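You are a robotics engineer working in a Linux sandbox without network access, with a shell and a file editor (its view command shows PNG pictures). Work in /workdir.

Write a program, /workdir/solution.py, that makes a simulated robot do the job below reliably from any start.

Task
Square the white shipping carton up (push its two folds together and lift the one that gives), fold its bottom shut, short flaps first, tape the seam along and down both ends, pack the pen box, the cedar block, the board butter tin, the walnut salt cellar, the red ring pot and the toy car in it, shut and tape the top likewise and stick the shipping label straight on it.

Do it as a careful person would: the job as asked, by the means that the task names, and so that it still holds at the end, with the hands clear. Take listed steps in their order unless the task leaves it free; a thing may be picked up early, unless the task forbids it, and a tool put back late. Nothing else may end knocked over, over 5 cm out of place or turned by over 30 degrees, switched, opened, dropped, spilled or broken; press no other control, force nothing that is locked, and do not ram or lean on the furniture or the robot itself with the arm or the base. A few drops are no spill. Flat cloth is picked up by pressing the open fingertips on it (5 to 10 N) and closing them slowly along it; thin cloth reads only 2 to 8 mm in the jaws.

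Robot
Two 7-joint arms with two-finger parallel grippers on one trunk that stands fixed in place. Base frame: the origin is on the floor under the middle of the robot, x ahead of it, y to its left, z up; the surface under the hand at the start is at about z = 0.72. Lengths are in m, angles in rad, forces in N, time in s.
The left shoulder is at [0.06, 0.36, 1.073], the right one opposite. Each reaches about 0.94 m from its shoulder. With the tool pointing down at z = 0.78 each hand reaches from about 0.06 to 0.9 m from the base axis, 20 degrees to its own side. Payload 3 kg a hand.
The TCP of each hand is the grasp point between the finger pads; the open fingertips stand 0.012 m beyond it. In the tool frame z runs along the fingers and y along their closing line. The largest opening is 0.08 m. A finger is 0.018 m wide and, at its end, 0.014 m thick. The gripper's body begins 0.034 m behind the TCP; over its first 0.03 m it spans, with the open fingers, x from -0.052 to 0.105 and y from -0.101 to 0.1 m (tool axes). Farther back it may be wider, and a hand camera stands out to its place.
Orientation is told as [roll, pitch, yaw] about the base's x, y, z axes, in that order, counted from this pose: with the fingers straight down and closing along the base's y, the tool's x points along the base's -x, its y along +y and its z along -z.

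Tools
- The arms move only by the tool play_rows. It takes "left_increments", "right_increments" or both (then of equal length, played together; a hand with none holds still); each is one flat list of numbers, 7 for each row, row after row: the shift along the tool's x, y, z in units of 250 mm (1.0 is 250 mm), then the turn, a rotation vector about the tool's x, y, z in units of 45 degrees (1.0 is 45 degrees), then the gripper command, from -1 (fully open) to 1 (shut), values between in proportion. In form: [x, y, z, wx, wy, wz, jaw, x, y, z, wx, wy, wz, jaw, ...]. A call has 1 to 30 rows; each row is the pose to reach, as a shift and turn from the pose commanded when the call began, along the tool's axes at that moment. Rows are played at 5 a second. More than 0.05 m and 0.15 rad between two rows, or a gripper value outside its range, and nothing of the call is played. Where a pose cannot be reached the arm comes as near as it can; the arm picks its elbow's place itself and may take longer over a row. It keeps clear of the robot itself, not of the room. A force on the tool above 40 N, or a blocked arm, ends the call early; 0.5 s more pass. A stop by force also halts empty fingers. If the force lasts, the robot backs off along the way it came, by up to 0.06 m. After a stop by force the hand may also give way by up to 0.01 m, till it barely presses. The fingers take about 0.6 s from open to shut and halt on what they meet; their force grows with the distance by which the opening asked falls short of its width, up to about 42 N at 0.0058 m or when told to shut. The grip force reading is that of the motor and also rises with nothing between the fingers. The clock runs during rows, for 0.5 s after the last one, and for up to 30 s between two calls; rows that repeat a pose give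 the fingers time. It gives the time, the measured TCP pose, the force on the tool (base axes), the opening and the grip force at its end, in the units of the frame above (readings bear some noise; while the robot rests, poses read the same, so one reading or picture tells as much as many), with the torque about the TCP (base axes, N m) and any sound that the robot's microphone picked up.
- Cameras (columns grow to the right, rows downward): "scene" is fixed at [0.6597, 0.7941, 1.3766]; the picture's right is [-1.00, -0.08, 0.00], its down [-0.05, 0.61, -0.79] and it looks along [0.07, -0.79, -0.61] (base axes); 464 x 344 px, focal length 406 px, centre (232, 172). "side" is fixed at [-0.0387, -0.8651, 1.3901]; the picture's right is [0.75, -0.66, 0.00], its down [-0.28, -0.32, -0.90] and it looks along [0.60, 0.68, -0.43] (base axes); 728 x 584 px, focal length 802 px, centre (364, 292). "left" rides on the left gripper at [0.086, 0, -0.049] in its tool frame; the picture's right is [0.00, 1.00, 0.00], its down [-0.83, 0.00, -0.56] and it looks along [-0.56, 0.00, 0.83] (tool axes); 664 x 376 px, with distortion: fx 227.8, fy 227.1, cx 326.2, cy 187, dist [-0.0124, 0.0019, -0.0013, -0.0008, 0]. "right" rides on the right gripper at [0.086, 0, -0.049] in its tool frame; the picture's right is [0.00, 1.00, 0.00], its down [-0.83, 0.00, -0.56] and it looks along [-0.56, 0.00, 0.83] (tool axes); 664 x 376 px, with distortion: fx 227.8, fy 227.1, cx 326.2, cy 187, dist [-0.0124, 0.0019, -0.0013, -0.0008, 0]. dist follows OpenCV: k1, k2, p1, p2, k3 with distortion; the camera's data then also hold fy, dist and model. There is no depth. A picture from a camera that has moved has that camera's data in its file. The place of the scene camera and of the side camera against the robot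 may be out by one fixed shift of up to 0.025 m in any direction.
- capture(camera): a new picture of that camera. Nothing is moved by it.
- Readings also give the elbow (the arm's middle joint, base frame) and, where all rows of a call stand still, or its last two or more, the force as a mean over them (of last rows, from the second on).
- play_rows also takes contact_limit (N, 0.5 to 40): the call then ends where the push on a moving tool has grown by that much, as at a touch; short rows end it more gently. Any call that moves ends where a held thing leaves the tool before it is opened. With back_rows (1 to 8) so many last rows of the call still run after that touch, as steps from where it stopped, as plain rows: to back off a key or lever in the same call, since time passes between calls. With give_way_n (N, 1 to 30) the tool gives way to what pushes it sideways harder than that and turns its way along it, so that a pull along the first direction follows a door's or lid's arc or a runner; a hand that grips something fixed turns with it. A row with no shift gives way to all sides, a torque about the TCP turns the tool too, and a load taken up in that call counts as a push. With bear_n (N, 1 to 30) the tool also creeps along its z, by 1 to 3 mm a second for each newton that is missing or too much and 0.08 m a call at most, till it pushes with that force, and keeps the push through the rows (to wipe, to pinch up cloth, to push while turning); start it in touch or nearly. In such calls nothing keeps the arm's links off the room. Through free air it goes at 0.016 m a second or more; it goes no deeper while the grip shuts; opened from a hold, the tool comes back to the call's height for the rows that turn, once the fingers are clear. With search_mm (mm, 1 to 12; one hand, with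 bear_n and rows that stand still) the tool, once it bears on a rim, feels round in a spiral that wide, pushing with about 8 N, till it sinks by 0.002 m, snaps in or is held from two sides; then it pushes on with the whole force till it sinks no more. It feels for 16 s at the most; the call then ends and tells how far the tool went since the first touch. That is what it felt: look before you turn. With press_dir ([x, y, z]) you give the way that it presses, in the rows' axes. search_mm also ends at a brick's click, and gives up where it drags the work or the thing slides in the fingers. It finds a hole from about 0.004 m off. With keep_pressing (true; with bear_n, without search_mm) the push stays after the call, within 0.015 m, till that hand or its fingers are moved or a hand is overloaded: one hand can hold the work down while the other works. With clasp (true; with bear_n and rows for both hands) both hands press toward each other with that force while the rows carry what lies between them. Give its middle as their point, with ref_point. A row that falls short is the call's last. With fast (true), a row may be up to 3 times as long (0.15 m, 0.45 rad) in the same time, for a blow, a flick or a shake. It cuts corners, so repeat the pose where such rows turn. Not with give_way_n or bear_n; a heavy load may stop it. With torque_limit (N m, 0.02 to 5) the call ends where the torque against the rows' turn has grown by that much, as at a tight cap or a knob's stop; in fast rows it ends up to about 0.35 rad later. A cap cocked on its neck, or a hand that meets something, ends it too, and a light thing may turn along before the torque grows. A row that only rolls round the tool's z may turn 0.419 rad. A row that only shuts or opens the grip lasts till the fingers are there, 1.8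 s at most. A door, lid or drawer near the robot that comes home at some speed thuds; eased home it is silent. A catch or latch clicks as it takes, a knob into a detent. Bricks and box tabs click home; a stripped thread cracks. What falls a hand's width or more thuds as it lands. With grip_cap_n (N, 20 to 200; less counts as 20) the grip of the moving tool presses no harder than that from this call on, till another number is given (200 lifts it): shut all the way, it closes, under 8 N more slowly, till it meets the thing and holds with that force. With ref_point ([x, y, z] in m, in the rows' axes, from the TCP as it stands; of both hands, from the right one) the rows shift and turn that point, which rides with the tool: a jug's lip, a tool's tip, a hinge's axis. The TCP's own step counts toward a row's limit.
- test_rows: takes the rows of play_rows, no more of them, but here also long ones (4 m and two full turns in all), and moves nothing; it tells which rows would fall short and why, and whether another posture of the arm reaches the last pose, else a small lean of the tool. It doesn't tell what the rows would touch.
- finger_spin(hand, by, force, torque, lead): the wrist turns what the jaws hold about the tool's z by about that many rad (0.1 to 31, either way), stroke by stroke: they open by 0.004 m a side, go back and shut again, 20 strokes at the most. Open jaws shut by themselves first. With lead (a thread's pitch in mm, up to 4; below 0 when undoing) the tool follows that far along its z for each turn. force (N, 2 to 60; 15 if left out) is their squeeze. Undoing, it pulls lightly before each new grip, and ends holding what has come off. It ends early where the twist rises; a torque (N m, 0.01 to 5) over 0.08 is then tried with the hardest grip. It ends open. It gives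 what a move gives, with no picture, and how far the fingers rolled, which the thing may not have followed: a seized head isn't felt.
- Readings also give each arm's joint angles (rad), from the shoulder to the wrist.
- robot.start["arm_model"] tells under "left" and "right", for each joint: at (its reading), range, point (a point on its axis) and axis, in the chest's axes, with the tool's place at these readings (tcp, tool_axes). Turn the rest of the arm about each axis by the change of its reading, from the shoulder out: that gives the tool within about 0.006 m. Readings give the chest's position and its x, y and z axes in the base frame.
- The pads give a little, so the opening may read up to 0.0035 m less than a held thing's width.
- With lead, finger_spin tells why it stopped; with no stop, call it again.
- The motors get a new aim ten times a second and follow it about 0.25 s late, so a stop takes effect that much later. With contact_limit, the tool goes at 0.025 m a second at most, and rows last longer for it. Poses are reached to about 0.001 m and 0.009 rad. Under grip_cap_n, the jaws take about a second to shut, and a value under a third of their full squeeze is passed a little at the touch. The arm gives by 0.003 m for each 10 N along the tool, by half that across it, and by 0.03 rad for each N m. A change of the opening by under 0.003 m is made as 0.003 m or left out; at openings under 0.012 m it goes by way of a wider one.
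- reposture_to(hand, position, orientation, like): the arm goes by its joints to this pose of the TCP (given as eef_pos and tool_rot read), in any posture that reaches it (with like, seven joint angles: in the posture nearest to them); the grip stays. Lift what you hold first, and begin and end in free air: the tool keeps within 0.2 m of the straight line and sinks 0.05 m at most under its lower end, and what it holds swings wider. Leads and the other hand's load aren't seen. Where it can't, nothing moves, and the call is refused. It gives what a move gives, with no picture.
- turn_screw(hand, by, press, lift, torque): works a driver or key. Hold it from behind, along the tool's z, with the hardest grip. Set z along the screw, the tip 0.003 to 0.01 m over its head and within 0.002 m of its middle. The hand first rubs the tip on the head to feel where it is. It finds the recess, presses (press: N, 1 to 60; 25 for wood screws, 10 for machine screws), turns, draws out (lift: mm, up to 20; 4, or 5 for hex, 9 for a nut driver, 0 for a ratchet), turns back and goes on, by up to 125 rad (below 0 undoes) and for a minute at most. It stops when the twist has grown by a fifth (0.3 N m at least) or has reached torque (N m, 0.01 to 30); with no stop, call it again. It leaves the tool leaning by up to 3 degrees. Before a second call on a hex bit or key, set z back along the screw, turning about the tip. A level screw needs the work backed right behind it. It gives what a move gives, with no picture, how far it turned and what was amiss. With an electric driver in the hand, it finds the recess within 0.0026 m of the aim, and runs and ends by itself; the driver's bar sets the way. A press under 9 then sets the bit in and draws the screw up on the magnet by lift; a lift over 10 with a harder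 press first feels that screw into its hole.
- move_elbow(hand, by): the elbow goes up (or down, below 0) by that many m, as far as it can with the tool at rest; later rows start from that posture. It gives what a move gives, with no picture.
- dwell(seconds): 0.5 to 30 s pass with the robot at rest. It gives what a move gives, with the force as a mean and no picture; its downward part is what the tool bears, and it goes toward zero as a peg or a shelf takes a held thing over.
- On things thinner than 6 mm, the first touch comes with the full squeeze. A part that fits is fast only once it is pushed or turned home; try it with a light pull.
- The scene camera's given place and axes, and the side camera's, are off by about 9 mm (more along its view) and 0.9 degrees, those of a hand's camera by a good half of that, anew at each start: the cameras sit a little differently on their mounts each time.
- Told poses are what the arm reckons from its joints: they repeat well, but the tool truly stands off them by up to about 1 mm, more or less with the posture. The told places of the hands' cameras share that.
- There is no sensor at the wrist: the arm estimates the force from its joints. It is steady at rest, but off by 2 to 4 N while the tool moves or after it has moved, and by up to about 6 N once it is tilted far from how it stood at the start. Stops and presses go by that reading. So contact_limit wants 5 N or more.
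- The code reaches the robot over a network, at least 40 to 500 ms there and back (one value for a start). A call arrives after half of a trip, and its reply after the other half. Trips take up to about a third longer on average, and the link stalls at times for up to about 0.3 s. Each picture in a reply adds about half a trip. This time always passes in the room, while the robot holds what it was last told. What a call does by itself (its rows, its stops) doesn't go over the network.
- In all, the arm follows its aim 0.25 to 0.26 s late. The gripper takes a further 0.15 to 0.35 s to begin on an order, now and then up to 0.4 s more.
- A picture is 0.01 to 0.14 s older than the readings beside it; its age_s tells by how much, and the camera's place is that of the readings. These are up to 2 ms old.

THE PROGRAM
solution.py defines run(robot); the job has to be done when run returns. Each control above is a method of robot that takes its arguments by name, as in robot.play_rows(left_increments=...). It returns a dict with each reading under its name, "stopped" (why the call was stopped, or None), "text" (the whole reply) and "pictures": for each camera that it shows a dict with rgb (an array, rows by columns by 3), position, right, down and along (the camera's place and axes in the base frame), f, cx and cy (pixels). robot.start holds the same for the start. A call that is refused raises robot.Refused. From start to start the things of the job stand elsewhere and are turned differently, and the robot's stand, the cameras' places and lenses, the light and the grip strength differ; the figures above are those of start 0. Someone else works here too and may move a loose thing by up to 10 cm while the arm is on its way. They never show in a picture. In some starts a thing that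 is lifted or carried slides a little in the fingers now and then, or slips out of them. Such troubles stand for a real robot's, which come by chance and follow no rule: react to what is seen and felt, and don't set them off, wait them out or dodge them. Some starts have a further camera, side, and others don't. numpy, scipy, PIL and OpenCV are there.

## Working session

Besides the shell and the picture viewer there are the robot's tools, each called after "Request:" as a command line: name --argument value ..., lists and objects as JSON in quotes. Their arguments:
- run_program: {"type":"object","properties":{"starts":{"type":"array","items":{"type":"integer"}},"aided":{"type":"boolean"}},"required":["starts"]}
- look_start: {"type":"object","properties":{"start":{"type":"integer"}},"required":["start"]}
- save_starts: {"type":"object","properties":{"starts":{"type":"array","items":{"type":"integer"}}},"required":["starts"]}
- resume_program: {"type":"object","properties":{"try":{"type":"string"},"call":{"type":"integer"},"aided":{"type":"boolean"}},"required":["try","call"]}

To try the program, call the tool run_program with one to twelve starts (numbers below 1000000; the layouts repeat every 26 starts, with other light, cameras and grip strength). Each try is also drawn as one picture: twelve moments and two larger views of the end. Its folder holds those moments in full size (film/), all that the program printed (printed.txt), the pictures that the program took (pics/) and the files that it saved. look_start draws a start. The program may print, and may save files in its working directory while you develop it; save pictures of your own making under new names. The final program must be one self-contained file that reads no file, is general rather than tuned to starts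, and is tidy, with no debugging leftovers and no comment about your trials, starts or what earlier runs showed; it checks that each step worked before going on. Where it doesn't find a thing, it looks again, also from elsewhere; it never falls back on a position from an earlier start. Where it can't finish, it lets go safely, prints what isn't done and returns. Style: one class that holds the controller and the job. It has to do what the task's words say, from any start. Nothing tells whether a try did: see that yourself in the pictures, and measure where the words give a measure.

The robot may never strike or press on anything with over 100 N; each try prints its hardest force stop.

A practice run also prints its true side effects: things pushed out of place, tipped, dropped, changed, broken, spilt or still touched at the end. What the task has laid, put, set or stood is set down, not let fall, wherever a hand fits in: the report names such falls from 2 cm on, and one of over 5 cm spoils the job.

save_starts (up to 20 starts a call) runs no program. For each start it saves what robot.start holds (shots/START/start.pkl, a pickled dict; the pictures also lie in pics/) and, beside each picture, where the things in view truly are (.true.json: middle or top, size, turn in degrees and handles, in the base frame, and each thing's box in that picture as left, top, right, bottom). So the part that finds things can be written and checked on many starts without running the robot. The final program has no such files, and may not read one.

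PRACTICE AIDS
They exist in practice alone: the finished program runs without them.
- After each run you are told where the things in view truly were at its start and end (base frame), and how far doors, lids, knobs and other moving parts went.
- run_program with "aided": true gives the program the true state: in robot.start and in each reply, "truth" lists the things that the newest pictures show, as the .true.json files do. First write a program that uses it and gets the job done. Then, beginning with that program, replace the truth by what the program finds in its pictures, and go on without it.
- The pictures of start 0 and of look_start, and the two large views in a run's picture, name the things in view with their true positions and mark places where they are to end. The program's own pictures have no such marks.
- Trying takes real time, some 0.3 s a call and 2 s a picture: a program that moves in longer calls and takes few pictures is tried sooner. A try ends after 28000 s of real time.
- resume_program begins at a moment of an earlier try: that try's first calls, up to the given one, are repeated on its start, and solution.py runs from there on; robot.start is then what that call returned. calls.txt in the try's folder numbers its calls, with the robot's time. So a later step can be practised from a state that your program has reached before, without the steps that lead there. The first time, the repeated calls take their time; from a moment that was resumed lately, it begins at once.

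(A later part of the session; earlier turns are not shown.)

```bash
cd /workdir && cat src/p2_vision.py src/p2z_fit.py
```

```text
    # ------------------------------------------------------------------ cameras

    def make_view(self, hand, picture):
        """An undistorted picture with its camera's pose, as told and as corrected."""
        K = np.array([[picture["f"], 0, picture["cx"]], [0, picture.get("fy", picture["f"]), picture["cy"]], [0, 0, 1]])
        rgb = np.ascontiguousarray(picture["rgb"], np.uint8)
        maps = cv2.initUndistortRectifyMap(K, np.array(picture.get("dist", [0] * 5), float), None, K,
                                           rgb.shape[1::-1], cv2.CV_32FC1)
        axes = np.column_stack([picture["right"], picture["down"], picture["along"]])
        told = frame(picture["position"], Rotation.from_matrix(axes).as_matrix())
        rgb = cv2.remap(rgb, *maps, cv2.INTER_CUBIC, borderMode=cv2.BORDER_REPLICATE)
        r, g, b = np.log(rgb.astype(np.float32) + 12).transpose(2, 0, 1)
        return SimpleNamespace(rgb=rgb, tones=np.dstack([(r + g + b) / 3, r - g, g - b]), slopes={}, K=K, hand=hand,
                               told=told, pose=told @ self.correction[hand], clear=self.clear_part(K, rgb.shape[:2]))

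    @staticmethod
    def clear_part(K, shape):
        """1 where neither the open fingers nor the border spoil a hand camera's picture."""
        clear = np.pad(np.ones((shape[0] - 8, shape[1] - 8), np.float32), 4)
        for side in (1, -1):
            corners = [[x, side * y, z] for z, wide, thick in ((0.016, 0.014, 0.059), (-0.03, 0.02, 0.072))
                       for x in (-wide, wide) for y in (0.035, thick)]
            local = apply(np.linalg.inv(HAND_CAMERA), corners)
            cv2.fillConvexPoly(clear, cv2.convexHull(((local / local[:, 2:]) @ K.T)[:, :2].astype(np.int32)), 0)
        return clear

    def capture(self, hand):
        return self.make_view(hand, self.call("capture", camera=hand)["pictures"][hand])

    def look(self, *hands):
        """Let the hands come to rest and take a picture with each."""
        self.play({hand: [(self.aimed[hand], self.opening[hand])] for hand in hands})
        return [self.capture(hand) for hand in hands]

    @staticmethod
    def viewpoint(target, azimuth, slant, distance):
        """The tool pose whose camera looks at the target from that azimuth and slant from the vertical."""
        out = turn(Z, azimuth) @ X
        along, right = -(out * sin(slant) + Z * cos(slant)), np.cross(out, Z)
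        camera = frame(np.asarray(target) - distance * along, np.column_stack([right, np.cross(along, right), along]))
        return camera @ np.linalg.inv(HAND_CAMERA)

    # ------------------------------------------------------------------ fitting outlines to pictures
    # An outline is a function of parameters (x, y, heading, ...) and of the camera's place. It gives points on a
    # thing's edges, the edges' directions, the directions into their faces and which points are in sight.

    @staticmethod
    def project(view, points):
        local = (points - view.pose[:3, 3]) @ view.pose[:3, :3]
        return (local / np.maximum(local[..., 2:], 1e-3)) @ view.K.T[:, :2]

    @staticmethod
    def sample(image, pixels):
        """The image at these pixels, zero outside it."""
        flat = pixels.reshape(-1, 2).astype(np.float32)
        flat = np.pad(flat, ((0, 4096 - len(flat) % 4096), (0, 0))).reshape(-1, 4096, 2)
        values = cv2.remap(image, flat[..., 0], flat[..., 1], cv2.INTER_LINEAR)
        return values.reshape(-1, *image.shape[2:])[:pixels.size // 2].reshape(pixels.shape[:-1] + image.shape[2:])

    @staticmethod
    def slopes(view, blur):
        """Gradients of brightness and of two colour contrasts, across and down the picture."""
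        if blur not in view.slopes:
            tones = cv2.GaussianBlur(view.tones @ np.float32([[1, 0, 0], [0, 1.5, 1.5], [0, 1.5, 0]]), (0, 0), blur)
            view.slopes[blur] = [cv2.Sobel(tones, -1, dx, 1 - dx) * view.clear[..., None] * (0.3 + 0.25 * blur) / 2
                                 for dx in (1, 0)]
        return view.slopes[blur]

    def normals(self, view, points, along, inward):
        """Pixels of edge points, and the edges' outward normals in the picture."""
        pixels = self.project(view, points)
        normal = (self.project(view, points + 0.001 * along) - pixels)[..., ::-1] * [1, -1]
        normal /= np.linalg.norm(normal, axis=-1, keepdims=True) + 1e-9
        inside = np.sum((self.project(view, points + 0.001 * inward) - pixels) * normal, -1, keepdims=True)
        return pixels, np.where(inside > 0, -normal, normal)

    def contrast(self, view, blur, pixels, normal):
        """How plain an edge with that normal is at these pixels; one that is brighter inside counts more."""
        gx, gy = (self.sample(slope, pixels) for slope in self.slopes(view, blur))
        across = gx * normal[..., :1] + gy * normal[..., 1:]
        along = gx * normal[..., 1:] - gy * normal[..., :1]
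        across[..., 0] *= np.where(across[..., 0] > 0, 0.6, 1)
        return np.maximum(np.linalg.norm(across, axis=-1) - np.linalg.norm(along, axis=-1), 0)

    def in_sight(self, view, outline, p):
        points, along, inward, visible = outline(p, view.pose[:3, 3])
        index = np.flatnonzero(visible & (self.sample(view.clear, self.project(view, points)) > 0.99))
        return index, points[index], along[index], inward[index]

    def search(self, views, outline, p, shift, swing, step=0.004):
        """The best of all shifts and turns of an outline on the table, as parameters."""
        moves = np.array(list(itertools.product(np.arange(-shift, shift + step / 2, step), repeat=2)))
        turns = np.arange(-swing, swing + 1, 2.0)
        scores, middle = np.zeros((len(turns), len(moves))), np.r_[p[:2], 0]
        for view in views:
            edges = self.in_sight(view, outline, p)[1:]
            points, along, inward = (part[::1 + len(part) // 130] for part in edges)
            for k, angle in enumerate(turns):
                R = turn(Z, angle)
                turned = (points - middle) @ R.T + middle
                normal = self.normals(view, turned, along @ R.T, inward @ R.T)[1]
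                pixels = self.project(view, turned + np.pad(moves, ((0, 0), (0, 1)))[:, None]).astype(np.float32)
                scores[k] += np.tanh(self.contrast(view, 1.8, pixels, normal.astype(np.float32)) / 0.12).sum(1)
        k, m = np.unravel_index(scores.argmax(), scores.shape)
        return np.r_[p[:2] + moves[m], p[2] + turns[k], p[3:]]

    def scan(self, views, outline, p, index, values):
        """The parameters with the best of these values in one place."""
        def score(value):
            total = 0
            for view in views:
                edges = self.in_sight(view, outline, np.r_[p[:index], value, p[index + 1:]])[1:]
                total += np.sum(np.tanh(self.contrast(view, 1.2, *self.normals(view, *edges)) / 0.12) - 0.35)
            return total

        return np.r_[p[:index], max(values, key=score), p[index + 1:]]

    def snap(self, view, outline, p, reach):
        """For each edge point in sight: the nearest plain edge in the picture, its normal and a weight."""
        index, *edges = self.in_sight(view, outline, p)
        pixels, normal = self.normals(view, *edges)
        steps = np.arange(-reach, reach + 0.1, 0.25)
        probes = (pixels[:, None, None] + steps[:, None, None] * normal[:, None, None]
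                  + np.array([-2.0, 0, 2])[:, None] * (normal[:, None, None, ::-1] * [1, -1]))
        strength = self.contrast(view, 0.8, probes, normal[:, None, None]).mean(2)
        best = (strength * (1 - 0.5 * (steps / reach) ** 2)).argmax(1)
        weight = np.tanh(strength[np.arange(len(best)), best] / 0.1) * (np.abs(steps[best]) < reach - 0.2)
        return index, pixels + steps[best, None] * normal, normal, weight

    def misses(self, view, outline, p, snapped):
        index, targets, normal, weight = snapped
        return weight * np.sum((self.project(view, outline(p, view.pose[:3, 3])[0][index]) - targets) * normal, 1)

    def refine(self, views, outline, p, slack, reaches=(4, 3, 2, 2)):
        """Pull an outline onto the pictures' edges. Returns its parameters and the share of it that was seen."""
        for reach in reaches:
            snapped, start = [self.snap(view, outline, p, reach) for view in views], p
            p = least_squares(lambda q: np.concatenate([self.misses(view, outline, q, edges) for view, edges
                                                        in zip(views, snapped)] + [(q - start) / slack]),
                              p, loss="soft_l1", f_scale=0.4, x_scale=slack, max_nfev=8).x
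        return p, np.mean([self.share_seen(view, outline, p, edges) for view, edges in zip(views, snapped)])

    def share_seen(self, view, outline, p, snapped):
        weight = snapped[3]
        return np.sum((weight > 0.4) & (np.abs(self.misses(view, outline, p, snapped)) < weight)) / max(len(weight), 20)

    # ------------------------------------------------------------------ seeing the carton

    @staticmethod
    def carton_outline(T, shear, upper, lower, eye):
        """The edges of the carton's twelve panels; the flap angles follow the order of FLAPS."""
        side = 0.085 * np.array([cos(shear), sin(shear), 0])
        corners = [-0.12 * X - side, 0.12 * X - side, 0.12 * X + side, -0.12 * X + side]
        panels, drawn = [], []
        for k in range(4):
            span, hinge = corners[(k + 1) % 4] - corners[k], (SHORT_HINGE if k % 2 else LONG_HINGE) * Z
            way = unit(span)
            out = np.array([way[1], -way[0], 0])
            start = corners[k] + out * BOARD / 2
            panels.append([start - hinge, span, 2 * hinge])
            drawn.append([lower > 25, upper[k] > 25, abs(shear - 90) < 70 or k % 2 == 0, abs(shear - 90) < 70 or k % 2 == 1])
            for up, angle in ((1, upper[k]), (-1, lower)):
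                panels.append([start + up * hinge + 0.003 * way, span - 0.006 * way,
                               FLAP * (up * Z * cos(angle) - out * sin(angle))])
                drawn.append([False, True, True, True])
        origin, a, b = (np.array(panels) @ T[:3, :3].T).transpose(1, 0, 2)
        origin = origin + T[:3, 3]
        normal = np.cross(a, b)
        normal /= np.linalg.norm(normal, axis=1, keepdims=True)
        height = np.sum((eye - origin) * normal, 1)
        face = origin + normal * np.sign(height)[:, None] * BOARD / 2
        long, short = np.linspace(0.06, 0.94, 12), np.linspace(0.12, 0.88, 6)
        s = np.r_[long, long, 0 * short, 0 * short + 1]
        t = np.r_[0 * long, 0 * long + 1, short, short]
        edge = np.repeat(range(4), [12, 12, 6, 6])
        points = (face[:, None] + s[:, None] * a[:, None] + t[:, None] * b[:, None]).reshape(-1, 3)
        along = np.stack([a, a, b, b], 1)[:, edge].reshape(-1, 3)
        inward = np.stack([b, -b, a, -a], 1)[:, edge].reshape(-1, 3)
        rays = points - eye
        with np.errstate(divide="ignore", invalid="ignore"):
            depth = -height / (rays @ normal.T)
            hits = eye + depth[..., None] * rays[:, None] - origin
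        hidden = (depth > 0) & (depth < 0.999) & (np.repeat(range(12), len(s))[:, None] != np.arange(12))
        for axis in (a, b):
            hidden &= np.abs(np.sum(hits * axis, 2) / np.sum(axis * axis, 1) - 0.5) < 0.53
        facing = np.abs(height) > 0.12 * np.linalg.norm(eye - origin, axis=1)
        visible = (np.array(drawn)[:, edge] & facing[:, None]).ravel() & ~hidden.any(1)
        return points, along, inward, visible

    def lying_outline(self, p, eye):
        """The carton on its lowest wall: that wall's middle and heading, and how far the tube is open."""
        middle = [0, -0.085 * cos(p[3]), BOARD + 0.085 * sin(p[3])]
        T = on_table(*p[:3]) @ frame(middle, np.column_stack([-Y, Z, -X]))
        return self.carton_outline(T, p[3], [0] * 4, 0, eye)

    def standing_outline(self, p, eye):
        """The standing box: its middle and heading, its corner angle and its four upper flaps."""
        T = raised(on_table(*p[:3]), self.deck - LONG_HINGE)
        return self.carton_outline(T, p[3], p[4:], 0 if self.deck == BOTTOM_UP else 90, eye)

    def taped_outline(self, p, eye):
        """The shut box, whose seam the tape hides: its middle and heading."""
        points, along, inward, visible = self.standing_outline(np.r_[p, [90] * 5], eye)
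        return points, along, inward, visible & (np.abs(apply(np.linalg.inv(on_table(*p)), points)[:, 1]) > 0.025)

    def fit_carton(self, views, outline, p, angles, slack):
        """Fit the carton near where it is expected, else anywhere around; angles lists the values to try."""
        for shift, swing, step in ((0.024, 6, 0.004), (0.12, 46, 0.006)):
            q = self.search(views, outline, p, shift, swing, step)
            for _ in range(2):
                q = self.refine(views, outline, q, np.r_[slack[:3], np.full(len(p) - 3, 0.5)], (5, 4))[0]
                for index, values in angles.items():
                    q = self.scan(views, outline, q, index, values)
            q, share = self.refine(views, outline, q, slack)
            if share > 0.5:
                return q
        raise Trouble("the carton cannot be seen")

    def see_tube(self, views):
        p = np.r_[self.tube[:2, 3], heading(self.tube), self.shear]
        p = self.fit_carton(views, self.lying_outline, p, {3: np.arange(0, 110, 2)}, np.array([0.01, 0.01, 3, 5]))
        self.tube, self.shear = on_table(*p[:3]), p[3]

    def see_box(self, views):
        p = np.r_[self.box[:2, 3], heading(self.box), 90, [self.flaps[flap] for flap in FLAPS]]
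        slack = np.array([0.01, 0.01, 3] + [5] * 5)
        if self.strips:
            p = self.fit_carton(views, self.taped_outline, p[:3], {}, slack[:3])
        else:
            angles = {3: np.arange(80, 101, 2), **{index: np.arange(-12, 100, 3) for index in (4, 6, 5, 7)}}
            p = self.fit_carton(views, self.standing_outline, p, angles, slack)
            self.flaps = dict(zip(FLAPS, p[4:]))
        self.box = on_table(*p[:3])

    def find_carton(self):
        """Look at the carton with both hands' cameras, if need be from other places. Returns the views."""
        if self.tube is None:
            return self.calibrate()
        if self.box is None:
            see, target = self.see_tube, apply(self.tube, [0, -0.085 * cos(self.shear), 0.14 * sin(self.shear)])
        else:
            see, target = self.see_box, apply(self.box, (self.deck - 0.01) * Z)
        for azimuth, slant, distance in CARTON_VIEWS:
            self.rise(*HANDS)
            self.travel(**{hand: (self.viewpoint(target, side * azimuth, slant, distance), 0.08)
                           for hand, side in SIDE.items()})
            views = self.look(*HANDS)
            with suppress(Trouble):
                see(views)
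                return views
        raise Trouble("the carton cannot be found")

    def calibrate(self):
        """Look at the flat carton from several sides and fit its place and the cameras' mounts to all views."""
        self.correction, views = {hand: np.eye(4) for hand in HANDS}, []
        self.rise(*HANDS, height=1.0)
        for x, y, azimuth, slant, distance in CALIBRATION_VIEWS:
            self.travel(**{hand: self.viewpoint([x, side * y - 0.11, TABLE], side * azimuth, slant,
                                                distance + 0.015 * self.tries) for hand, side in SIDE.items()})
            views += self.look(*HANDS)
        self.fit_mounts(views)
        return views

    def fit_mounts(self, views):
        def mount(q):
            for hand, offset in zip(HANDS, q[4:].reshape(2, 6)):
                self.correction[hand] = frame(offset[:3], Rotation.from_rotvec(offset[3:]).as_matrix())
            for view in views:
                view.pose = view.told @ self.correction[view.hand]

        def misses(q):
            mount(q)
            return np.concatenate([self.misses(view, outline, q[:4], edges) for view, edges in zip(views, snapped)]
                                  + [50 * q[4:]])

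        outline = self.lying_outline
        p = self.search(views[2:4], outline, np.array([0.72, -0.04, 0, 2]), 0.12 + 0.02 * self.tries,
                        24 + 6 * self.tries, 0.006)
        snapped = [self.snap(view, outline, self.refine([view], outline, self.search([view], outline, p, 0.015, 2, 0.003),
                                                        [0.01, 0.01, 3, 0.1])[0], 4) for view in views]
        q = np.r_[p, np.zeros(12)]
        for reach in (4, 3, 2, 2):
            q = least_squares(misses, q, loss="cauchy", f_scale=0.5, x_scale=[0.01, 0.01, 1, 1] + [0.01] * 12,
                              max_nfev=8).x
            mount(q)
            snapped = [self.snap(view, outline, q[:4], reach) for view in views]
        if min(self.share_seen(view, outline, q[:4], edges) for view, edges in zip(views, snapped)) < 0.65:
            raise Trouble("the flat carton cannot be seen")
        self.tube, self.shear = on_table(*q[:3]), q[3]
        card = apply(self.tube, list(itertools.product(np.linspace(-0.12, 0.12, 9), np.linspace(-0.27, 0.1, 13), [0.008])))
        for hand in HANDS:
            self.white[hand] = np.median(np.concatenate([
                self.sample(view.tones, pixels)[self.sample(view.clear, pixels) > 0.99]
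                for view in views if view.hand == hand for pixels in [self.project(view, card)]]), 0)

    # ------------------------------------------------------------------ seeing things by their colours

    @staticmethod
    def likeness(tones, colour):
        low, high = np.transpose(TONES[colour])
        inside = np.minimum(tones - low, high - tones) / [0.3, 0.07, 0.09]
        return np.prod(np.clip(0.5 + inside, 0, 1), -1).astype(np.float32)

    def paint(self, view, solids, T, level, step, size):
        """One mask for each solid of a thing at T, as the camera sees it cast on a level plane."""
        eye, canvas = view.pose[:3, 3], np.zeros((2 * size + 1,) * 2, np.uint8)
        for k, (_, length, width, u, v, low, high) in enumerate(solids):
            rim = ([(a * length / 2, b * width / 2) for a in (1, -1) for b in (1, -1)] if width
                   else [(cos(a) * length / 2, sin(a) * length / 2) for a in range(0, 360, 15)])
            rays = apply(T, [[u + a, v + b, z] for a, b in rim for z in (low, high)]) - eye
            cast = (eye + rays * (level - eye[2]) / rays[:, 2:] - T[:3, 3])[:, 1::-1] / step + size
            cv2.fillConvexPoly(canvas, cv2.convexHull(np.round(cast * 16).astype(np.int32)), k + 1, cv2.LINE_8, 4)
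        return [(canvas == k + 1).astype(np.float32) for k in range(len(solids))]

    def match(self, view, solids, T, reach, turns, step):
        """The shift and turn of a thing from T at which its colours fit the picture best, and how well they do."""
        level = T[2, 3] + np.mean([solid[5:] for solid in solids])
        size = int((max(math.hypot(abs(u) + length / 2, abs(v) + (width or length) / 2) + high - low
                        for _, length, width, u, v, low, high in solids) + 0.012) / step)
        steps = int(reach / step)
        grid = np.mgrid[-size - steps:size + steps + 1, -size - steps:size + steps + 1].transpose(1, 2, 0) * step
        pixels = self.project(view, np.dstack([T[:2, 3] + grid, np.full(grid.shape[:2], level)]))
        tones, clear = self.sample(view.tones, pixels) - self.white[view.hand], self.sample(view.clear, pixels)
        colours = {solid[0] for solid in solids}
        likeness = {colour: clear * self.likeness(tones, colour) for colour in colours}
        best = (-1, T)
        for angle in turns:
            turned = frame(T[:3, 3], turn(Z, angle) @ T[:3, :3])
            masks, score = self.paint(view, solids, turned, level, step, size), 0
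            for colour in colours:
                mask = sum(mask for mask, solid in zip(masks, solids) if solid[0] == colour)
                core, halo = (cv2.GaussianBlur(mask, (0, 0), blur / step) for blur in (0.0015, 0.006))
                kernel = core - 0.7 * halo
                score = score + cv2.matchTemplate(likeness[colour], kernel / (np.sum(kernel * mask) + 1), cv2.TM_CCORR)
            i, j = np.unravel_index(score.argmax(), score.shape)
            if score[i, j] / len(colours) > best[0]:
                best = (score[i, j] / len(colours), shifted(turned, step * np.array([i - steps, j - steps, 0])))
        return best

    def coverage(self, view, colour, points):
        """The share of these points that has that colour, over the last axis of points."""
        pixels = self.project(view, points)
        likeness = self.likeness(self.sample(view.tones, pixels) - self.white[view.hand], colour)
        return np.mean(likeness * self.sample(view.clear, pixels), -1)

    def spot(self, view, name, near, reach):
        """How well a thing is seen within reach of a pose, and its pose."""
        solids = SOLIDS[name]
        turnable = any(width or u for _, _, width, u, *_ in solids)
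        T = self.match(view, solids, near, reach, np.arange(0, 360, 10) if turnable else [0], 0.003)[1]
        if name in GOODS:
            ring = apply(T, [(GOODS[name].width / 2 + 0.015) * turn(Z, angle) @ X for angle in range(0, 360, 6)])
            T[2, 3] = TABLE + BOARD_TOP * (self.coverage(view, "board", ring) > self.coverage(view, "table", ring))
        T = self.match(view, solids, T, 0.02, np.arange(-8, 9, 4) if turnable else [0], 0.0015)[1]
        return self.match(view, solids, T, 0.004, np.arange(-3, 3.1, 0.75) if turnable else [0], 0.0007)

    def sight(self, hand, name, lookouts):
        """Look for a thing from one lookout after the other; each is a tool pose with the middle of what it covers."""
        best = (0.3, None)
        for lookout, area in lookouts:
            self.travel(**{hand: [self.lifted(hand, 0.97), (lookout, 0.08)]})
            best = max(best, self.spot(self.look(hand)[0], name, area, 0.24), key=lambda found: found[0])
            if best[0] > 0.55:
                break
        if best[1] is None:
            raise Trouble(f"the {name} cannot be found")
        return best[1]

    def home_in(self, hand, name, T, hover):
        """Look at a thing from its hover pose till two looks agree."""
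        for _ in range(3):
            self.travel(**{hand: [raised(hover(T), max(0.0, self.aimed[hand][2, 3] - hover(T)[2, 3])), hover(T)]})
            before = T
            score, T = self.spot(self.look(hand)[0], name, before, 0.06)
            if score < 0.3:
                break
            if np.linalg.norm(T[:2, 3] - before[:2, 3]) < 0.012:
                return T
        raise Trouble(f"the {name} is not where it was seen")
```

```bash
cd /workdir && cat src/p3_job.py src/p4_job.py
```

```text
    # ------------------------------------------------------------------ squaring the carton up

    @staticmethod
    def at_left_fold(flat, push, lean=0.0):
        return flat @ frame([0, 0.129 - push, 0.0135], turn(X, lean) @ aim(-Z, Y))

    @staticmethod
    def at_right_fold(flat, angle, push):
        y = -0.129 - 0.17 * cos(angle) - BOARD * min(1, 1.2 * sin(angle)) + push
        z = max(0.0135, 0.0045 + 0.17 * sin(angle) - np.interp(angle, [80, 100], [0, 0.004]))
        return flat @ frame([0, y, z], aim(-Z, Y))

    def push_folds(self):
        """Slide the flat carton to a clear place, push its folds together and lift the right one."""
        goal = on_table(0.68, -0.055, 0)
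        self.travel(raised(self.at_left_fold(self.tube, 0), 0.22), raised(self.at_right_fold(self.tube, 0, 0), 0.22))
        self.see_tube(self.look(*HANDS))
        flat = self.tube
        left, right = self.at_left_fold(flat, -0.006, 12), self.at_right_fold(flat, 0, -0.008)
        self.travel([(raised(left, 0.1), 0.04), raised(left, 0.03)], [(raised(right, 0.1), 0.04), raised(right, 0.03)])
        self.move(left, right, contact_limit=12)
        way = [blend(flat, goal, t) for t in np.linspace(0, 1, 6)]
        self.move([self.at_left_fold(at, 0.007, 12) for at in way],
                  [self.at_right_fold(at, 0, 0.007) for at in way], pace=0.006, twist=2)
        self.tube = goal
        if (self.give("left") - self.give("right"))[1] < 0.004:
            raise Trouble("the folds are not between the hands")
        self.move(self.at_left_fold(goal, 0.014), self.at_right_fold(goal, 0, 0.014), pace=0.003, twist=3)
        arc = [(angle, np.interp(angle, [8, 25], [0.014, 0.003])) for angle in (6, 10, 15, 20, 25, 33, 42, 50)]
        self.move([self.at_left_fold(goal, push) for _, push in arc],
                  [self.at_right_fold(goal, angle, push) for angle, push in arc], pace=0.008)
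        self.move(right=[self.at_right_fold(goal, angle, 0.003) for angle in (40, 30, 20)]
                  + [self.at_right_fold(goal, 8, -0.006)], pace=0.015)
        self.move(left=self.at_left_fold(goal, -0.005), pace=0.005)
        self.shear = 10

    def break_creases(self):
        """Pin the lowest flap down and fold the tube well past square, so that it stays open."""
        tube, start, level = self.tube, self.shear, aim([cos(12), 0, -sin(12)], Z)

        def pin(x, z):
            return tube @ frame([x, -0.065, z], level)

        self.travel(right=PARKED["right"])
        self.reposture("left", frame([0.50, 0.1, 0.95], level), "hold flap")
        near = self.at_right_fold(tube, start, -0.008)
        self.travel([(pin(-0.21, 0.21), 0), pin(-0.19, 0.1), pin(-0.17, 0.018)],
                    [(raised(near, 0.22), 0.04), raised(near, 0.15), raised(near, 0.03)])
        self.move([pin(-0.133, 0.018), pin(-0.133, 0.0095)], near, pace=0.008)
        self.move(right=[self.at_right_fold(tube, angle, 0.002) for angle in np.linspace(start, 134, 32)], pace=0.02)
        self.move(right=[self.at_right_fold(tube, angle, 0.002) for angle in np.linspace(134, 75, 12)]
                  + [self.at_right_fold(tube, 55, -0.005)], pace=0.03)
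        self.shear = 74
        self.move([pin(-0.133, 0.025), pin(-0.2, 0.04)], raised(self.aimed["right"], 0.05), pace=0.02)
        self.travel([pin(-0.22, 0.21), frame([0.46, 0.14, 1.0], level)], [self.lifted("right"), PARKED["right"]])
        self.reset("left")

    @staticmethod
    def clasp(middle, half, roll, droop):
        """Both hands on either side of a frame's origin, fingertips that far out along its y."""
        reach = half + FINGERTIP * cos(droop) + 0.007 * abs(sin(droop))
        return {hand: middle @ frame(side * reach * Y, turn(Y, roll) @ aim(-side * Y, Z) @ turn(Y, -droop))
                for hand, side in SIDE.items()}

    def close_clasp(self, poses):
        self.move(**poses, pace=0.005)
        if sum(self.give(hand) @ poses[hand][:3, 2] for hand in HANDS) > -0.004:
            raise Trouble("the carton is not between the hands")

    def move_clasped(self, stations, **options):
        self.move(**{hand: [station[hand] for station in stations] for hand in HANDS}, **options)

    def stand_up(self):
        """Clasp the end walls and stand the tube on its top flaps."""
        held = self.tube @ frame([0, -0.13 * cos(self.shear) / sin(self.shear), 0.13])
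        self.park(*HANDS)
        for hand in HANDS:
            self.reposture(hand, self.clasp(shifted(held, [-0.04, 0, 0.12]), 0.19, -35, 13)[hand], "clasp")
        self.travel(**{hand: (T, 0.05) for hand, T in self.clasp(held, 0.15, -35, 13).items()})
        self.close_clasp(self.clasp(held, 0.118, -35, 13))
        x, y = WORKPLACE[:2]
        stations = [self.clasp(raised(held, 0.06), 0.118, -35, 13)]
        stations += [self.clasp(frame([x + 0.043 * sin(a), y, 0.9 + 0.043 * cos(a)]), 0.118, a - 35, 13)
                     for a in range(0, 91, 10)]
        self.move_clasped(stations, pace=0.02, twist=6)
        self.box = on_table(x, y, -90)
        down = frame([x + 0.043, y, TABLE + 0.136])
        self.move(**self.clasp(down, 0.118, 55, 13), pace=0.008)
        self.move(**self.clasp(down, 0.15, 55, 13), pace=0.01)
        self.travel(**self.clasp(raised(down, 0.2), 0.2, 0, 30))
        self.reset(*HANDS)

    # ------------------------------------------------------------------ moving the box

    def stands_at(self, place):
        distance, angle = apart(self.box, on_table(*place))
        return distance < 0.015 and angle < 4

    def place_box(self, place):
        self.park(*HANDS)
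        (self.drag_box if abs(self.flaps[0, -1]) < 15 else self.slide_box)(on_table(*place))

    def drag_box(self, goal):
        """Pinch the open box's right flap and lead the box over the table."""
        pinch = frame([0, 0.068 * sin(self.flaps[0, -1]) - HALF_WIDTH, self.deck + 0.068], aim(-Z, -X))
        self.travel(right=[self.lifted("right"), (raised(self.box @ pinch, 0.075), 0.04)])
        self.move(right=self.box @ pinch, contact_limit=10)
        self.grip("right", 0, grip_cap_n=20)
        self.move(right=[blend(self.box, goal, t) @ pinch for t in np.linspace(0, 1, 9)], pace=0.015, twist=4.5)
        self.box = goal
        self.grip("right", 0.04)

    def slide_box(self, goal):
        """Clasp the side walls and slide the box over the table."""
        def held(box, half, lift=0.0):
            return self.clasp(raised(box, min(self.deck - 0.022, 0.14) + lift), half, 0, 13)

        for hand in HANDS:
            self.reposture(hand, held(self.box, 0.16, 0.2)[hand], "clasp")
        self.travel(**{hand: (T, 0.07) for hand, T in held(self.box, 0.115).items()})
        self.close_clasp(held(self.box, 0.084))
        self.move_clasped([held(blend(self.box, goal, t), 0.084) for t in np.linspace(0, 1, 5)], pace=0.01, twist=3)
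        self.box = goal
        self.move(**held(goal, 0.115), pace=0.01)
        self.travel(**held(goal, 0.16, 0.2))
        self.reset(*HANDS)

    def turn_over(self):
        """Clasp the side walls and turn the box onto its taped bottom."""
        def held(box, height, roll, half=0.084):
            return self.clasp(raised(box, height), half, roll, 13 * cos(roll))

        if not self.stands_at(WORKPLACE):
            return self.place_box(WORKPLACE)
        goal = on_table(*WORKPLACE)
        self.park(*HANDS)
        for hand in HANDS:
            self.reposture(hand, held(self.box, 0.28, -180, 0.15)[hand], "turn over")
        self.travel(**{hand: (T, 0.07) for hand, T in held(self.box, 0.115, -180, 0.11).items()})
        self.close_clasp(held(self.box, 0.115, -180))
        self.move_clasped([held(self.box, 0.19, roll) for roll in range(-180, 1, 10)], pace=0.02, twist=6)
        self.box, self.deck, self.flaps, self.strips = goal, UPRIGHT, dict.fromkeys(FLAPS, 0), 0
        self.move_clasped([held(goal, 0.19, 0), held(goal, 0.088, 0)], pace=0.015)
        self.move(**held(goal, 0.079, 0), pace=0.003)
        self.move(**held(goal, 0.079, 0, 0.12), pace=0.01)
        self.travel(**held(goal, 0.28, 0, 0.16))
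        self.reset(*HANDS)

    # ------------------------------------------------------------------ flaps

    def on_deck(self, p, R=np.eye(3)):
        """A pose given in the box's axes, from the middle of its upper opening."""
        return self.box @ frame(np.asarray(p) + self.deck * Z, R)

    def midway(self):
        """Where the middle between the long flaps' edges lies across the box."""
        return np.clip(FLAP * (sin(self.flaps[0, -1]) - sin(self.flaps[0, 1])) / 2, -0.003, 0.003)

    def at_short_flap(self, end, angle, press=0.004):
        """The shut fingertips ride on a short flap without sliding: on its edge, and past level on their corner."""
        inward = -end * X
        along, outward = inward * sin(angle) + Z * cos(angle), Z * sin(angle) - inward * cos(angle)
        if angle <= 90:
            tip = FLAP * along - 0.005 * inward - np.interp(angle, [40, 70], [press, 0]) * along
        else:
            tip = (FLAP - 0.019) * along + 0.014 * inward
        hinge = [end * HALF_LENGTH, 0.026 + self.midway(), SHORT_HINGE - LONG_HINGE]
        return self.on_deck(hinge + tip + 0.002 * outward * sin(angle) + FINGERTIP * Z, aim(-Z, -Y))

    def fold_short_flap(self, end):
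        """Fold a short flap well into the box, so that it springs back only part of the way."""
        start = self.flaps[end, 0]
        first = self.at_short_flap(end, start)
        over = TABLE + self.deck + FLAP + 0.045
        self.park("left")
        self.travel(right=[(raised(first, over - first[2, 3]), 0), raised(first, 0.012)])
        self.grip("right", 0)
        self.move(right=first, pace=0.005)
        self.move(right=[self.at_short_flap(end, angle) for angle in np.linspace(start, 125, 26)], contact_limit=16)
        self.flaps[end, 0] = 65
        self.move(right=[self.at_short_flap(end, angle, 0) for angle in np.linspace(125, 65, 7)], pace=0.03)

    def at_long_flap(self, side, angle, press=0.004):
        """The fingertips on the edge of a long flap, leaning in from its side."""
        inward = -side * Y
        along, outward = inward * sin(angle) + Z * cos(angle), Z * sin(angle) - inward * cos(angle)
        R = turn(X, -side * 30) @ aim(-Z, side * Y)
        tip = side * HALF_WIDTH * Y + (FLAP - np.interp(angle, [45, 80], [press, 0])) * along + 0.002 * outward
        if angle >= 60:
            tip -= 0.008 * (along + R[:, 0])
        return self.on_deck(tip - FINGERTIP * R[:, 2], R)

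    def long_arc(self, side, start, end, press=0.004):
        return [self.at_long_flap(side, angle, press) for angle in np.linspace(start, end, int(abs(end - start) / 5) + 2)]

    def fold_right_flap(self):
        """The left hand keeps the short flaps down until the right long flap covers them."""
        holder = self.on_deck([0, 0.044, 0.009], aim(-Z, Y))
        first, across = self.at_long_flap(-1, self.flaps[0, -1]), self.box[:3, 1]
        self.travel([(raised(holder, 0.12), 0.08), raised(holder, 0.05)],
                    [(raised(first, 0.06), 0.06), raised(first, 0.015)])
        self.move(left=holder, contact_limit=14)
        self.move(right=first, pace=0.005)
        self.move(right=self.long_arc(-1, self.flaps[0, -1], 40), pace=0.02)
        self.move(left=[shifted(holder, 0.11 * Z + 0.01 * across), shifted(holder, 0.13 * Z + 0.1 * across)], pace=0.02)
        self.move(right=self.long_arc(-1, 40, 92), pace=0.02)
        self.flaps.update({(0, -1): 42, (1, 0): 87, (-1, 0): 87})
        self.move(right=self.long_arc(-1, 90, 40, 0)[::2]
                  + [raised(self.at_long_flap(-1, 40), 0.03), shifted(first, 0.05 * Z - 0.1 * across)], pace=0.02)

    def fold_left_flap(self):
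        first = self.at_long_flap(1, self.flaps[0, 1])
        self.travel(left=[(raised(first, 0.06), 0.06), raised(first, 0.01)], right=PARKED["right"])
        self.move(left=first, pace=0.005)
        self.move(left=self.long_arc(1, self.flaps[0, 1], 92), pace=0.02)
        self.flaps[0, 1] = 42
        self.move(left=self.long_arc(1, 90, 40, 0)[::2] + [raised(self.at_long_flap(1, 40), 0.05)], pace=0.02)
```

```bash
cd /workdir && cat src/p5_job.py; cat build.py; ls dev; ls runs | tail -12
```

```text
    # ------------------------------------------------------------------ taping
    # A station of the gun is its roller's place along the seam, its height over the deck and the gun's slope.

    def straddle(self):
        """The left fingers press both long flaps shut near the close end, one on each."""
        pose = self.on_deck([-0.08, 0, 0.012], turn(Y, -15) @ aim(-Z, -X))
        self.travel(left=[(raised(pose, 0.113), 0.08), raised(pose, 0.075)])
        self.move(left=[raised(pose, 0.048), (raised(pose, 0.033), 0.06), (raised(pose, 0.018), 0.046),
                        (raised(pose, 0.007), 0.04), raised(pose, -0.002)], pace=0.005)
        if not 0.002 < self.give("left")[2] < 0.011:
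            raise Trouble("the long flaps do not lie shut")

    def step_aside(self):
        """Take the left hand off the flaps and out to the box's side."""
        up = raised(self.aimed["left"], 0.03)
        self.move(left=up, pace=0.01)
        self.move(left=(shifted(up, 0.1 * self.box[:3, 1] + 0.03 * Z), 0.06))

    def take_gun(self):
        """Take the gun close behind its roll, where a weak grip still presses the roller on."""
        def grasp(gun, forward=0.0):
            return gun @ frame([forward, 0, 0.029], DOWN @ turn(Y, -17))

        lookouts = [frame([0.70, -0.45, 1.0], DOWN), frame([0.62, -0.36, 1.08], DOWN),
                    self.viewpoint([0.76, -0.46, TABLE], -110, 35, 0.36)]
        gun = self.sight("right", "tape gun", [(lookout, on_table(0.75, -0.45, 0)) for lookout in lookouts])
        gun = self.home_in("right", "tape gun", gun, lambda T: T @ frame([-0.01, 0, 0.21], DOWN))
        if apart(gun, self.home_in("right", "tape gun", gun, lambda T: raised(grasp(T), 0.07)))[0] > 0.012:
            raise Trouble("the tape gun has moved")
        self.move(right=[(raised(grasp(gun), 0.05), 0.06), grasp(gun)], contact_limit=10)
        self.grip("right", 0.027)
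        self.move(right=grasp(gun, 0.008), pace=0.002)
        if abs(self.grip("right", 0, grip_cap_n=200) - 0.022) > 0.003:
            raise Trouble("the jaws missed the tape gun's handle")
        self.gun_rest = self.aimed["right"] if self.gun_rest is None else self.gun_rest
        self.roller, self.unload = frame(R=turn(Y, 17)) @ frame([-0.171, -0.0335, 0]), self.return_gun
        self.move(right=raised(self.aimed["right"], 0.02), pace=0.004)
        self.move(right=raised(self.aimed["right"], 0.23), pace=0.025)

    def gun_aloft(self):
        R = turn(Z, 30) @ turn(Y, -20) @ turn(X, 45) @ DOWN @ turn(Y, -17)
        return frame([0.70, -0.38, TABLE + self.deck + 0.21], R)

    def at_roller(self, along, height, slope):
        return self.on_deck([along, 0, height], aim(Y, -X * cos(slope) + Z * sin(slope))) @ np.linalg.inv(self.roller)

    def roll(self, *stations, pace=0.004, twist=4.0):
        self.move(right=[self.at_roller(*station) for station in stations], pace=pace, twist=twist)

    def press_roller(self, stations, normal, enough):
        """Step the roller into a face till the arm gives by enough. Returns the last station and the give."""
        for station in stations:
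            self.roll(station)
            give = self.give("right", self.roller[:3, 3]) @ self.box[:3, :3] @ normal
            if give > enough:
                break
        if give < 0.4 * enough:
            raise Trouble("the roller does not meet the box")
        return station, give

    def tape_far_end(self):
        self.move(right=[self.gun_aloft(), self.at_roller(0.15, 0.04, 84), self.at_roller(0.147, -0.046, 95)], twist=6)
        along = self.press_roller([(u, -0.046, 95) for u in np.arange(0.131, 0.118, -0.003)], X, 0.0075)[0][0]
        self.roll((along - 0.002, -0.035, 95), (along - 0.004, -0.006, 95))
        self.roll((0.128, 0, 94), (0.133, 0.011, 90), (0.125, 0.023, 85), (0.111, 0.023, 80), twist=3)

    def tape_seam(self):
        """Press the roller on the flaps, which tells how far it stands out of the hand, and run it along the seam."""
        (_, height, _), give = self.press_roller([(0.11, h, 80) for h in np.arange(0.0165, -0.002, -0.003)], Z, 0.0035)
        self.roller = self.roller @ frame((0.0138 - height - give) * X)
        self.roll((0.11, 0.0098, 80), (0.05, 0.0098, 80), pace=0.005)
        aside = self.on_deck([0, 0.068, 0.0095], turn(X, -40) @ aim(-Z, Y))
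        self.step_aside()
        self.move(left=[shifted(aside, 0.06 * self.box[:3, 1] + 0.04 * Z), raised(aside, 0.02)])
        self.move(left=aside, pace=0.005)
        self.roll((-0.112, 0.0098, 70), pace=0.008)

    def tape_close_end(self):
        """Go wide round the edge, down the wall, and tip the gun till its blade cuts the tape."""
        self.roll((-0.118, 0.017, 60), (-0.133, 0.014, 40), (-0.145, 0.002, 20), (-0.145, -0.009, 14))
        steady = self.on_deck([0.035, 0.058, 0.0085], turn(X, -10) @ aim(-Z, Y))
        self.move(left=[raised(self.aimed["left"], 0.015), raised(steady, 0.015)], pace=0.015)
        self.move(left=steady, pace=0.005)
        along = self.press_roller([(u, -0.009, 14) for u in np.arange(-0.136, -0.123, 0.002)], -X, 0.003)[0][0]
        self.roll((along + 0.001, -0.046, 14))
        self.strips += "rip" in self.sounds
        self.sounds = ""
        for slope in (40, 44, 48, 51):
            self.roll((along + 0.00015 * (slope - 10), -0.046, slope), twist=3)
            if "snap" in self.sounds:
                break

    def return_gun(self):
        """Take the gun off the box, the left hand out of its way, and lay it down where it was."""
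        roller = np.linalg.inv(self.on_deck([0, 0, 0])) @ self.aimed["right"] @ self.roller
        along, across, height = roller[:3, 3]
        slope = math.degrees(math.atan2(roller[2, 0], -roller[0, 0]))
        way = []
        if abs(across) < 0.03:
            along = np.clip(1.4 * along, -0.17, 0.15) if height < 0.005 else along
            self.attempt(right=self.at_roller(along, height + 0.02 * (height >= 0.005), slope), pace=0.006)
            way = [self.at_roller(along, 0.05, np.clip(slope, 60, 84)), self.at_roller(max(along, -0.05), 0.08, 72)]
        if way and along < 0.08 and self.aimed["left"][2, 3] < TABLE + self.deck + 0.05:
            self.step_aside()
        self.park("left")
        self.move(right=way + [self.gun_aloft(), raised(self.gun_rest, 0.22)], twist=7)
        if self.put_down("right", self.gun_rest):
            self.gun_rest = None

    def tape(self):
        """Up the far end, along the seam and down the close end in one strip."""
        if not self.stands_at(WORKPLACE):
            return self.place_box(WORKPLACE)
        self.travel(right=PARKED["right"])
        self.straddle()
        self.take_gun()
        self.sounds = ""
        self.tape_far_end()
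        self.tape_seam()
        self.tape_close_end()
        self.return_gun()
        self.reset(*HANDS)

    def is_taped(self):
        """Whether the pictures show tape all along the seam and down both ends, and the gun is back."""
        if not self.strips or self.gun_rest is not None:
            return False
        self.travel(left=PARKED["left"],
                    right=self.viewpoint(self.on_deck([HALF_LENGTH, 0, -0.04])[:3, 3], heading(self.box) - 55, 47, 0.2))
        far = self.look("right")
        self.travel(right=PARKED["right"])
        patch = np.array(list(itertools.product((-0.002, 0.002), (-0.012, -0.006, 0.006, 0.012))))
        depths = (0.009, 0.027, 0.044)[:3 if self.strips == 1 else 2]
        seam = [[[u + a, b, 0.002] for a, b in patch] for u in np.arange(-0.11, 0.12, 0.02)]
        ends = [[[[end * 0.124, b, a - depth] for a, b in patch] for depth in depths] for end in (1, -1)]
        return all(np.max([self.coverage(view, "tape", apply(self.on_deck([0, 0, 0]), points)) for view in views], 0).min() > 0.5
                   for views, points in ((self.views, seam), (far, ends[0]), (self.views, ends[1])))

#!/usr/bin/env python3
"""build.py [--final] [-r RUN[:START] FIRST] [-l LAST] [-c CODE | -x FILE] [-k HOOKFILE]   (steps by number)"""
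import sys, glob, base64, pickle
a = sys.argv[1:]
src = "".join(open(f).read() for f in sorted(glob.glob("/workdir/src/p[0-8]*.py")))
if "--final" in a:
    src += open("/workdir/src/p9_run.py").read()
else:
    state = first = last = None
    if "-r" in a:
        run, first = a[a.index("-r") + 1:a.index("-r") + 3]; first = int(first)
        d = glob.glob(f"/workdir/runs/{int(run.split(':')[0]):03d}_start" + (run.split(':')[1] if ':' in run else '*'))[0]
        raw = open(f"{d}/state_{first}.pkl", "rb").read(); state = base64.b64encode(raw).decode()
        print("resume", d.split("/")[-1], "call", pickle.loads(raw)["calls"])
    if "-l" in a: last = int(a[a.index("-l") + 1])
    hook = open(a[a.index("-k") + 1]).read() if "-k" in a else ""
    src += open("/workdir/src/aid.py").read() + f"\nSTATE, FIRST, LAST, HOOK = {state!r}, {first!r}, {last!r}, {hook!r}\n"
    code = a[a.index('-c') + 1] if '-c' in a else open(a[a.index('-x') + 1]).read() if '-x' in a else ''
    src += f"CODE, ONLY = {code!r}, {'-x' in a}\n"
compile(src, "solution.py", "exec")
open("/workdir/solution.py", "w").write(src)
base.py
boxtest.py
cam.py
cellar.py
e1.py
e10.py
e11.py
e12.py
e13.py
e14.py
e15.py
e16.py
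e17.py
e18.py
e19.py
e2.py
e3.py
e4.py
e5.py
e6.py
e7.py
e8.py
e9.py
fake.py
fitsolid.py
ground.py
gunview.py
k20.py
k21.py
k22.py
k23.py
k24.py
kin.py
lay.py
off1.py
over.py
shares.py
shots.py
shut.py
spot.py
t1.py
tapecheck.py
tapeviews.py
vis.py
wp.py
wp2.py
062_start4
063_start0
063_start4
063_start7
064_start0
064_start4
064_start7
065_start1
065_start3
065_start5
065_start6
065_start8
```

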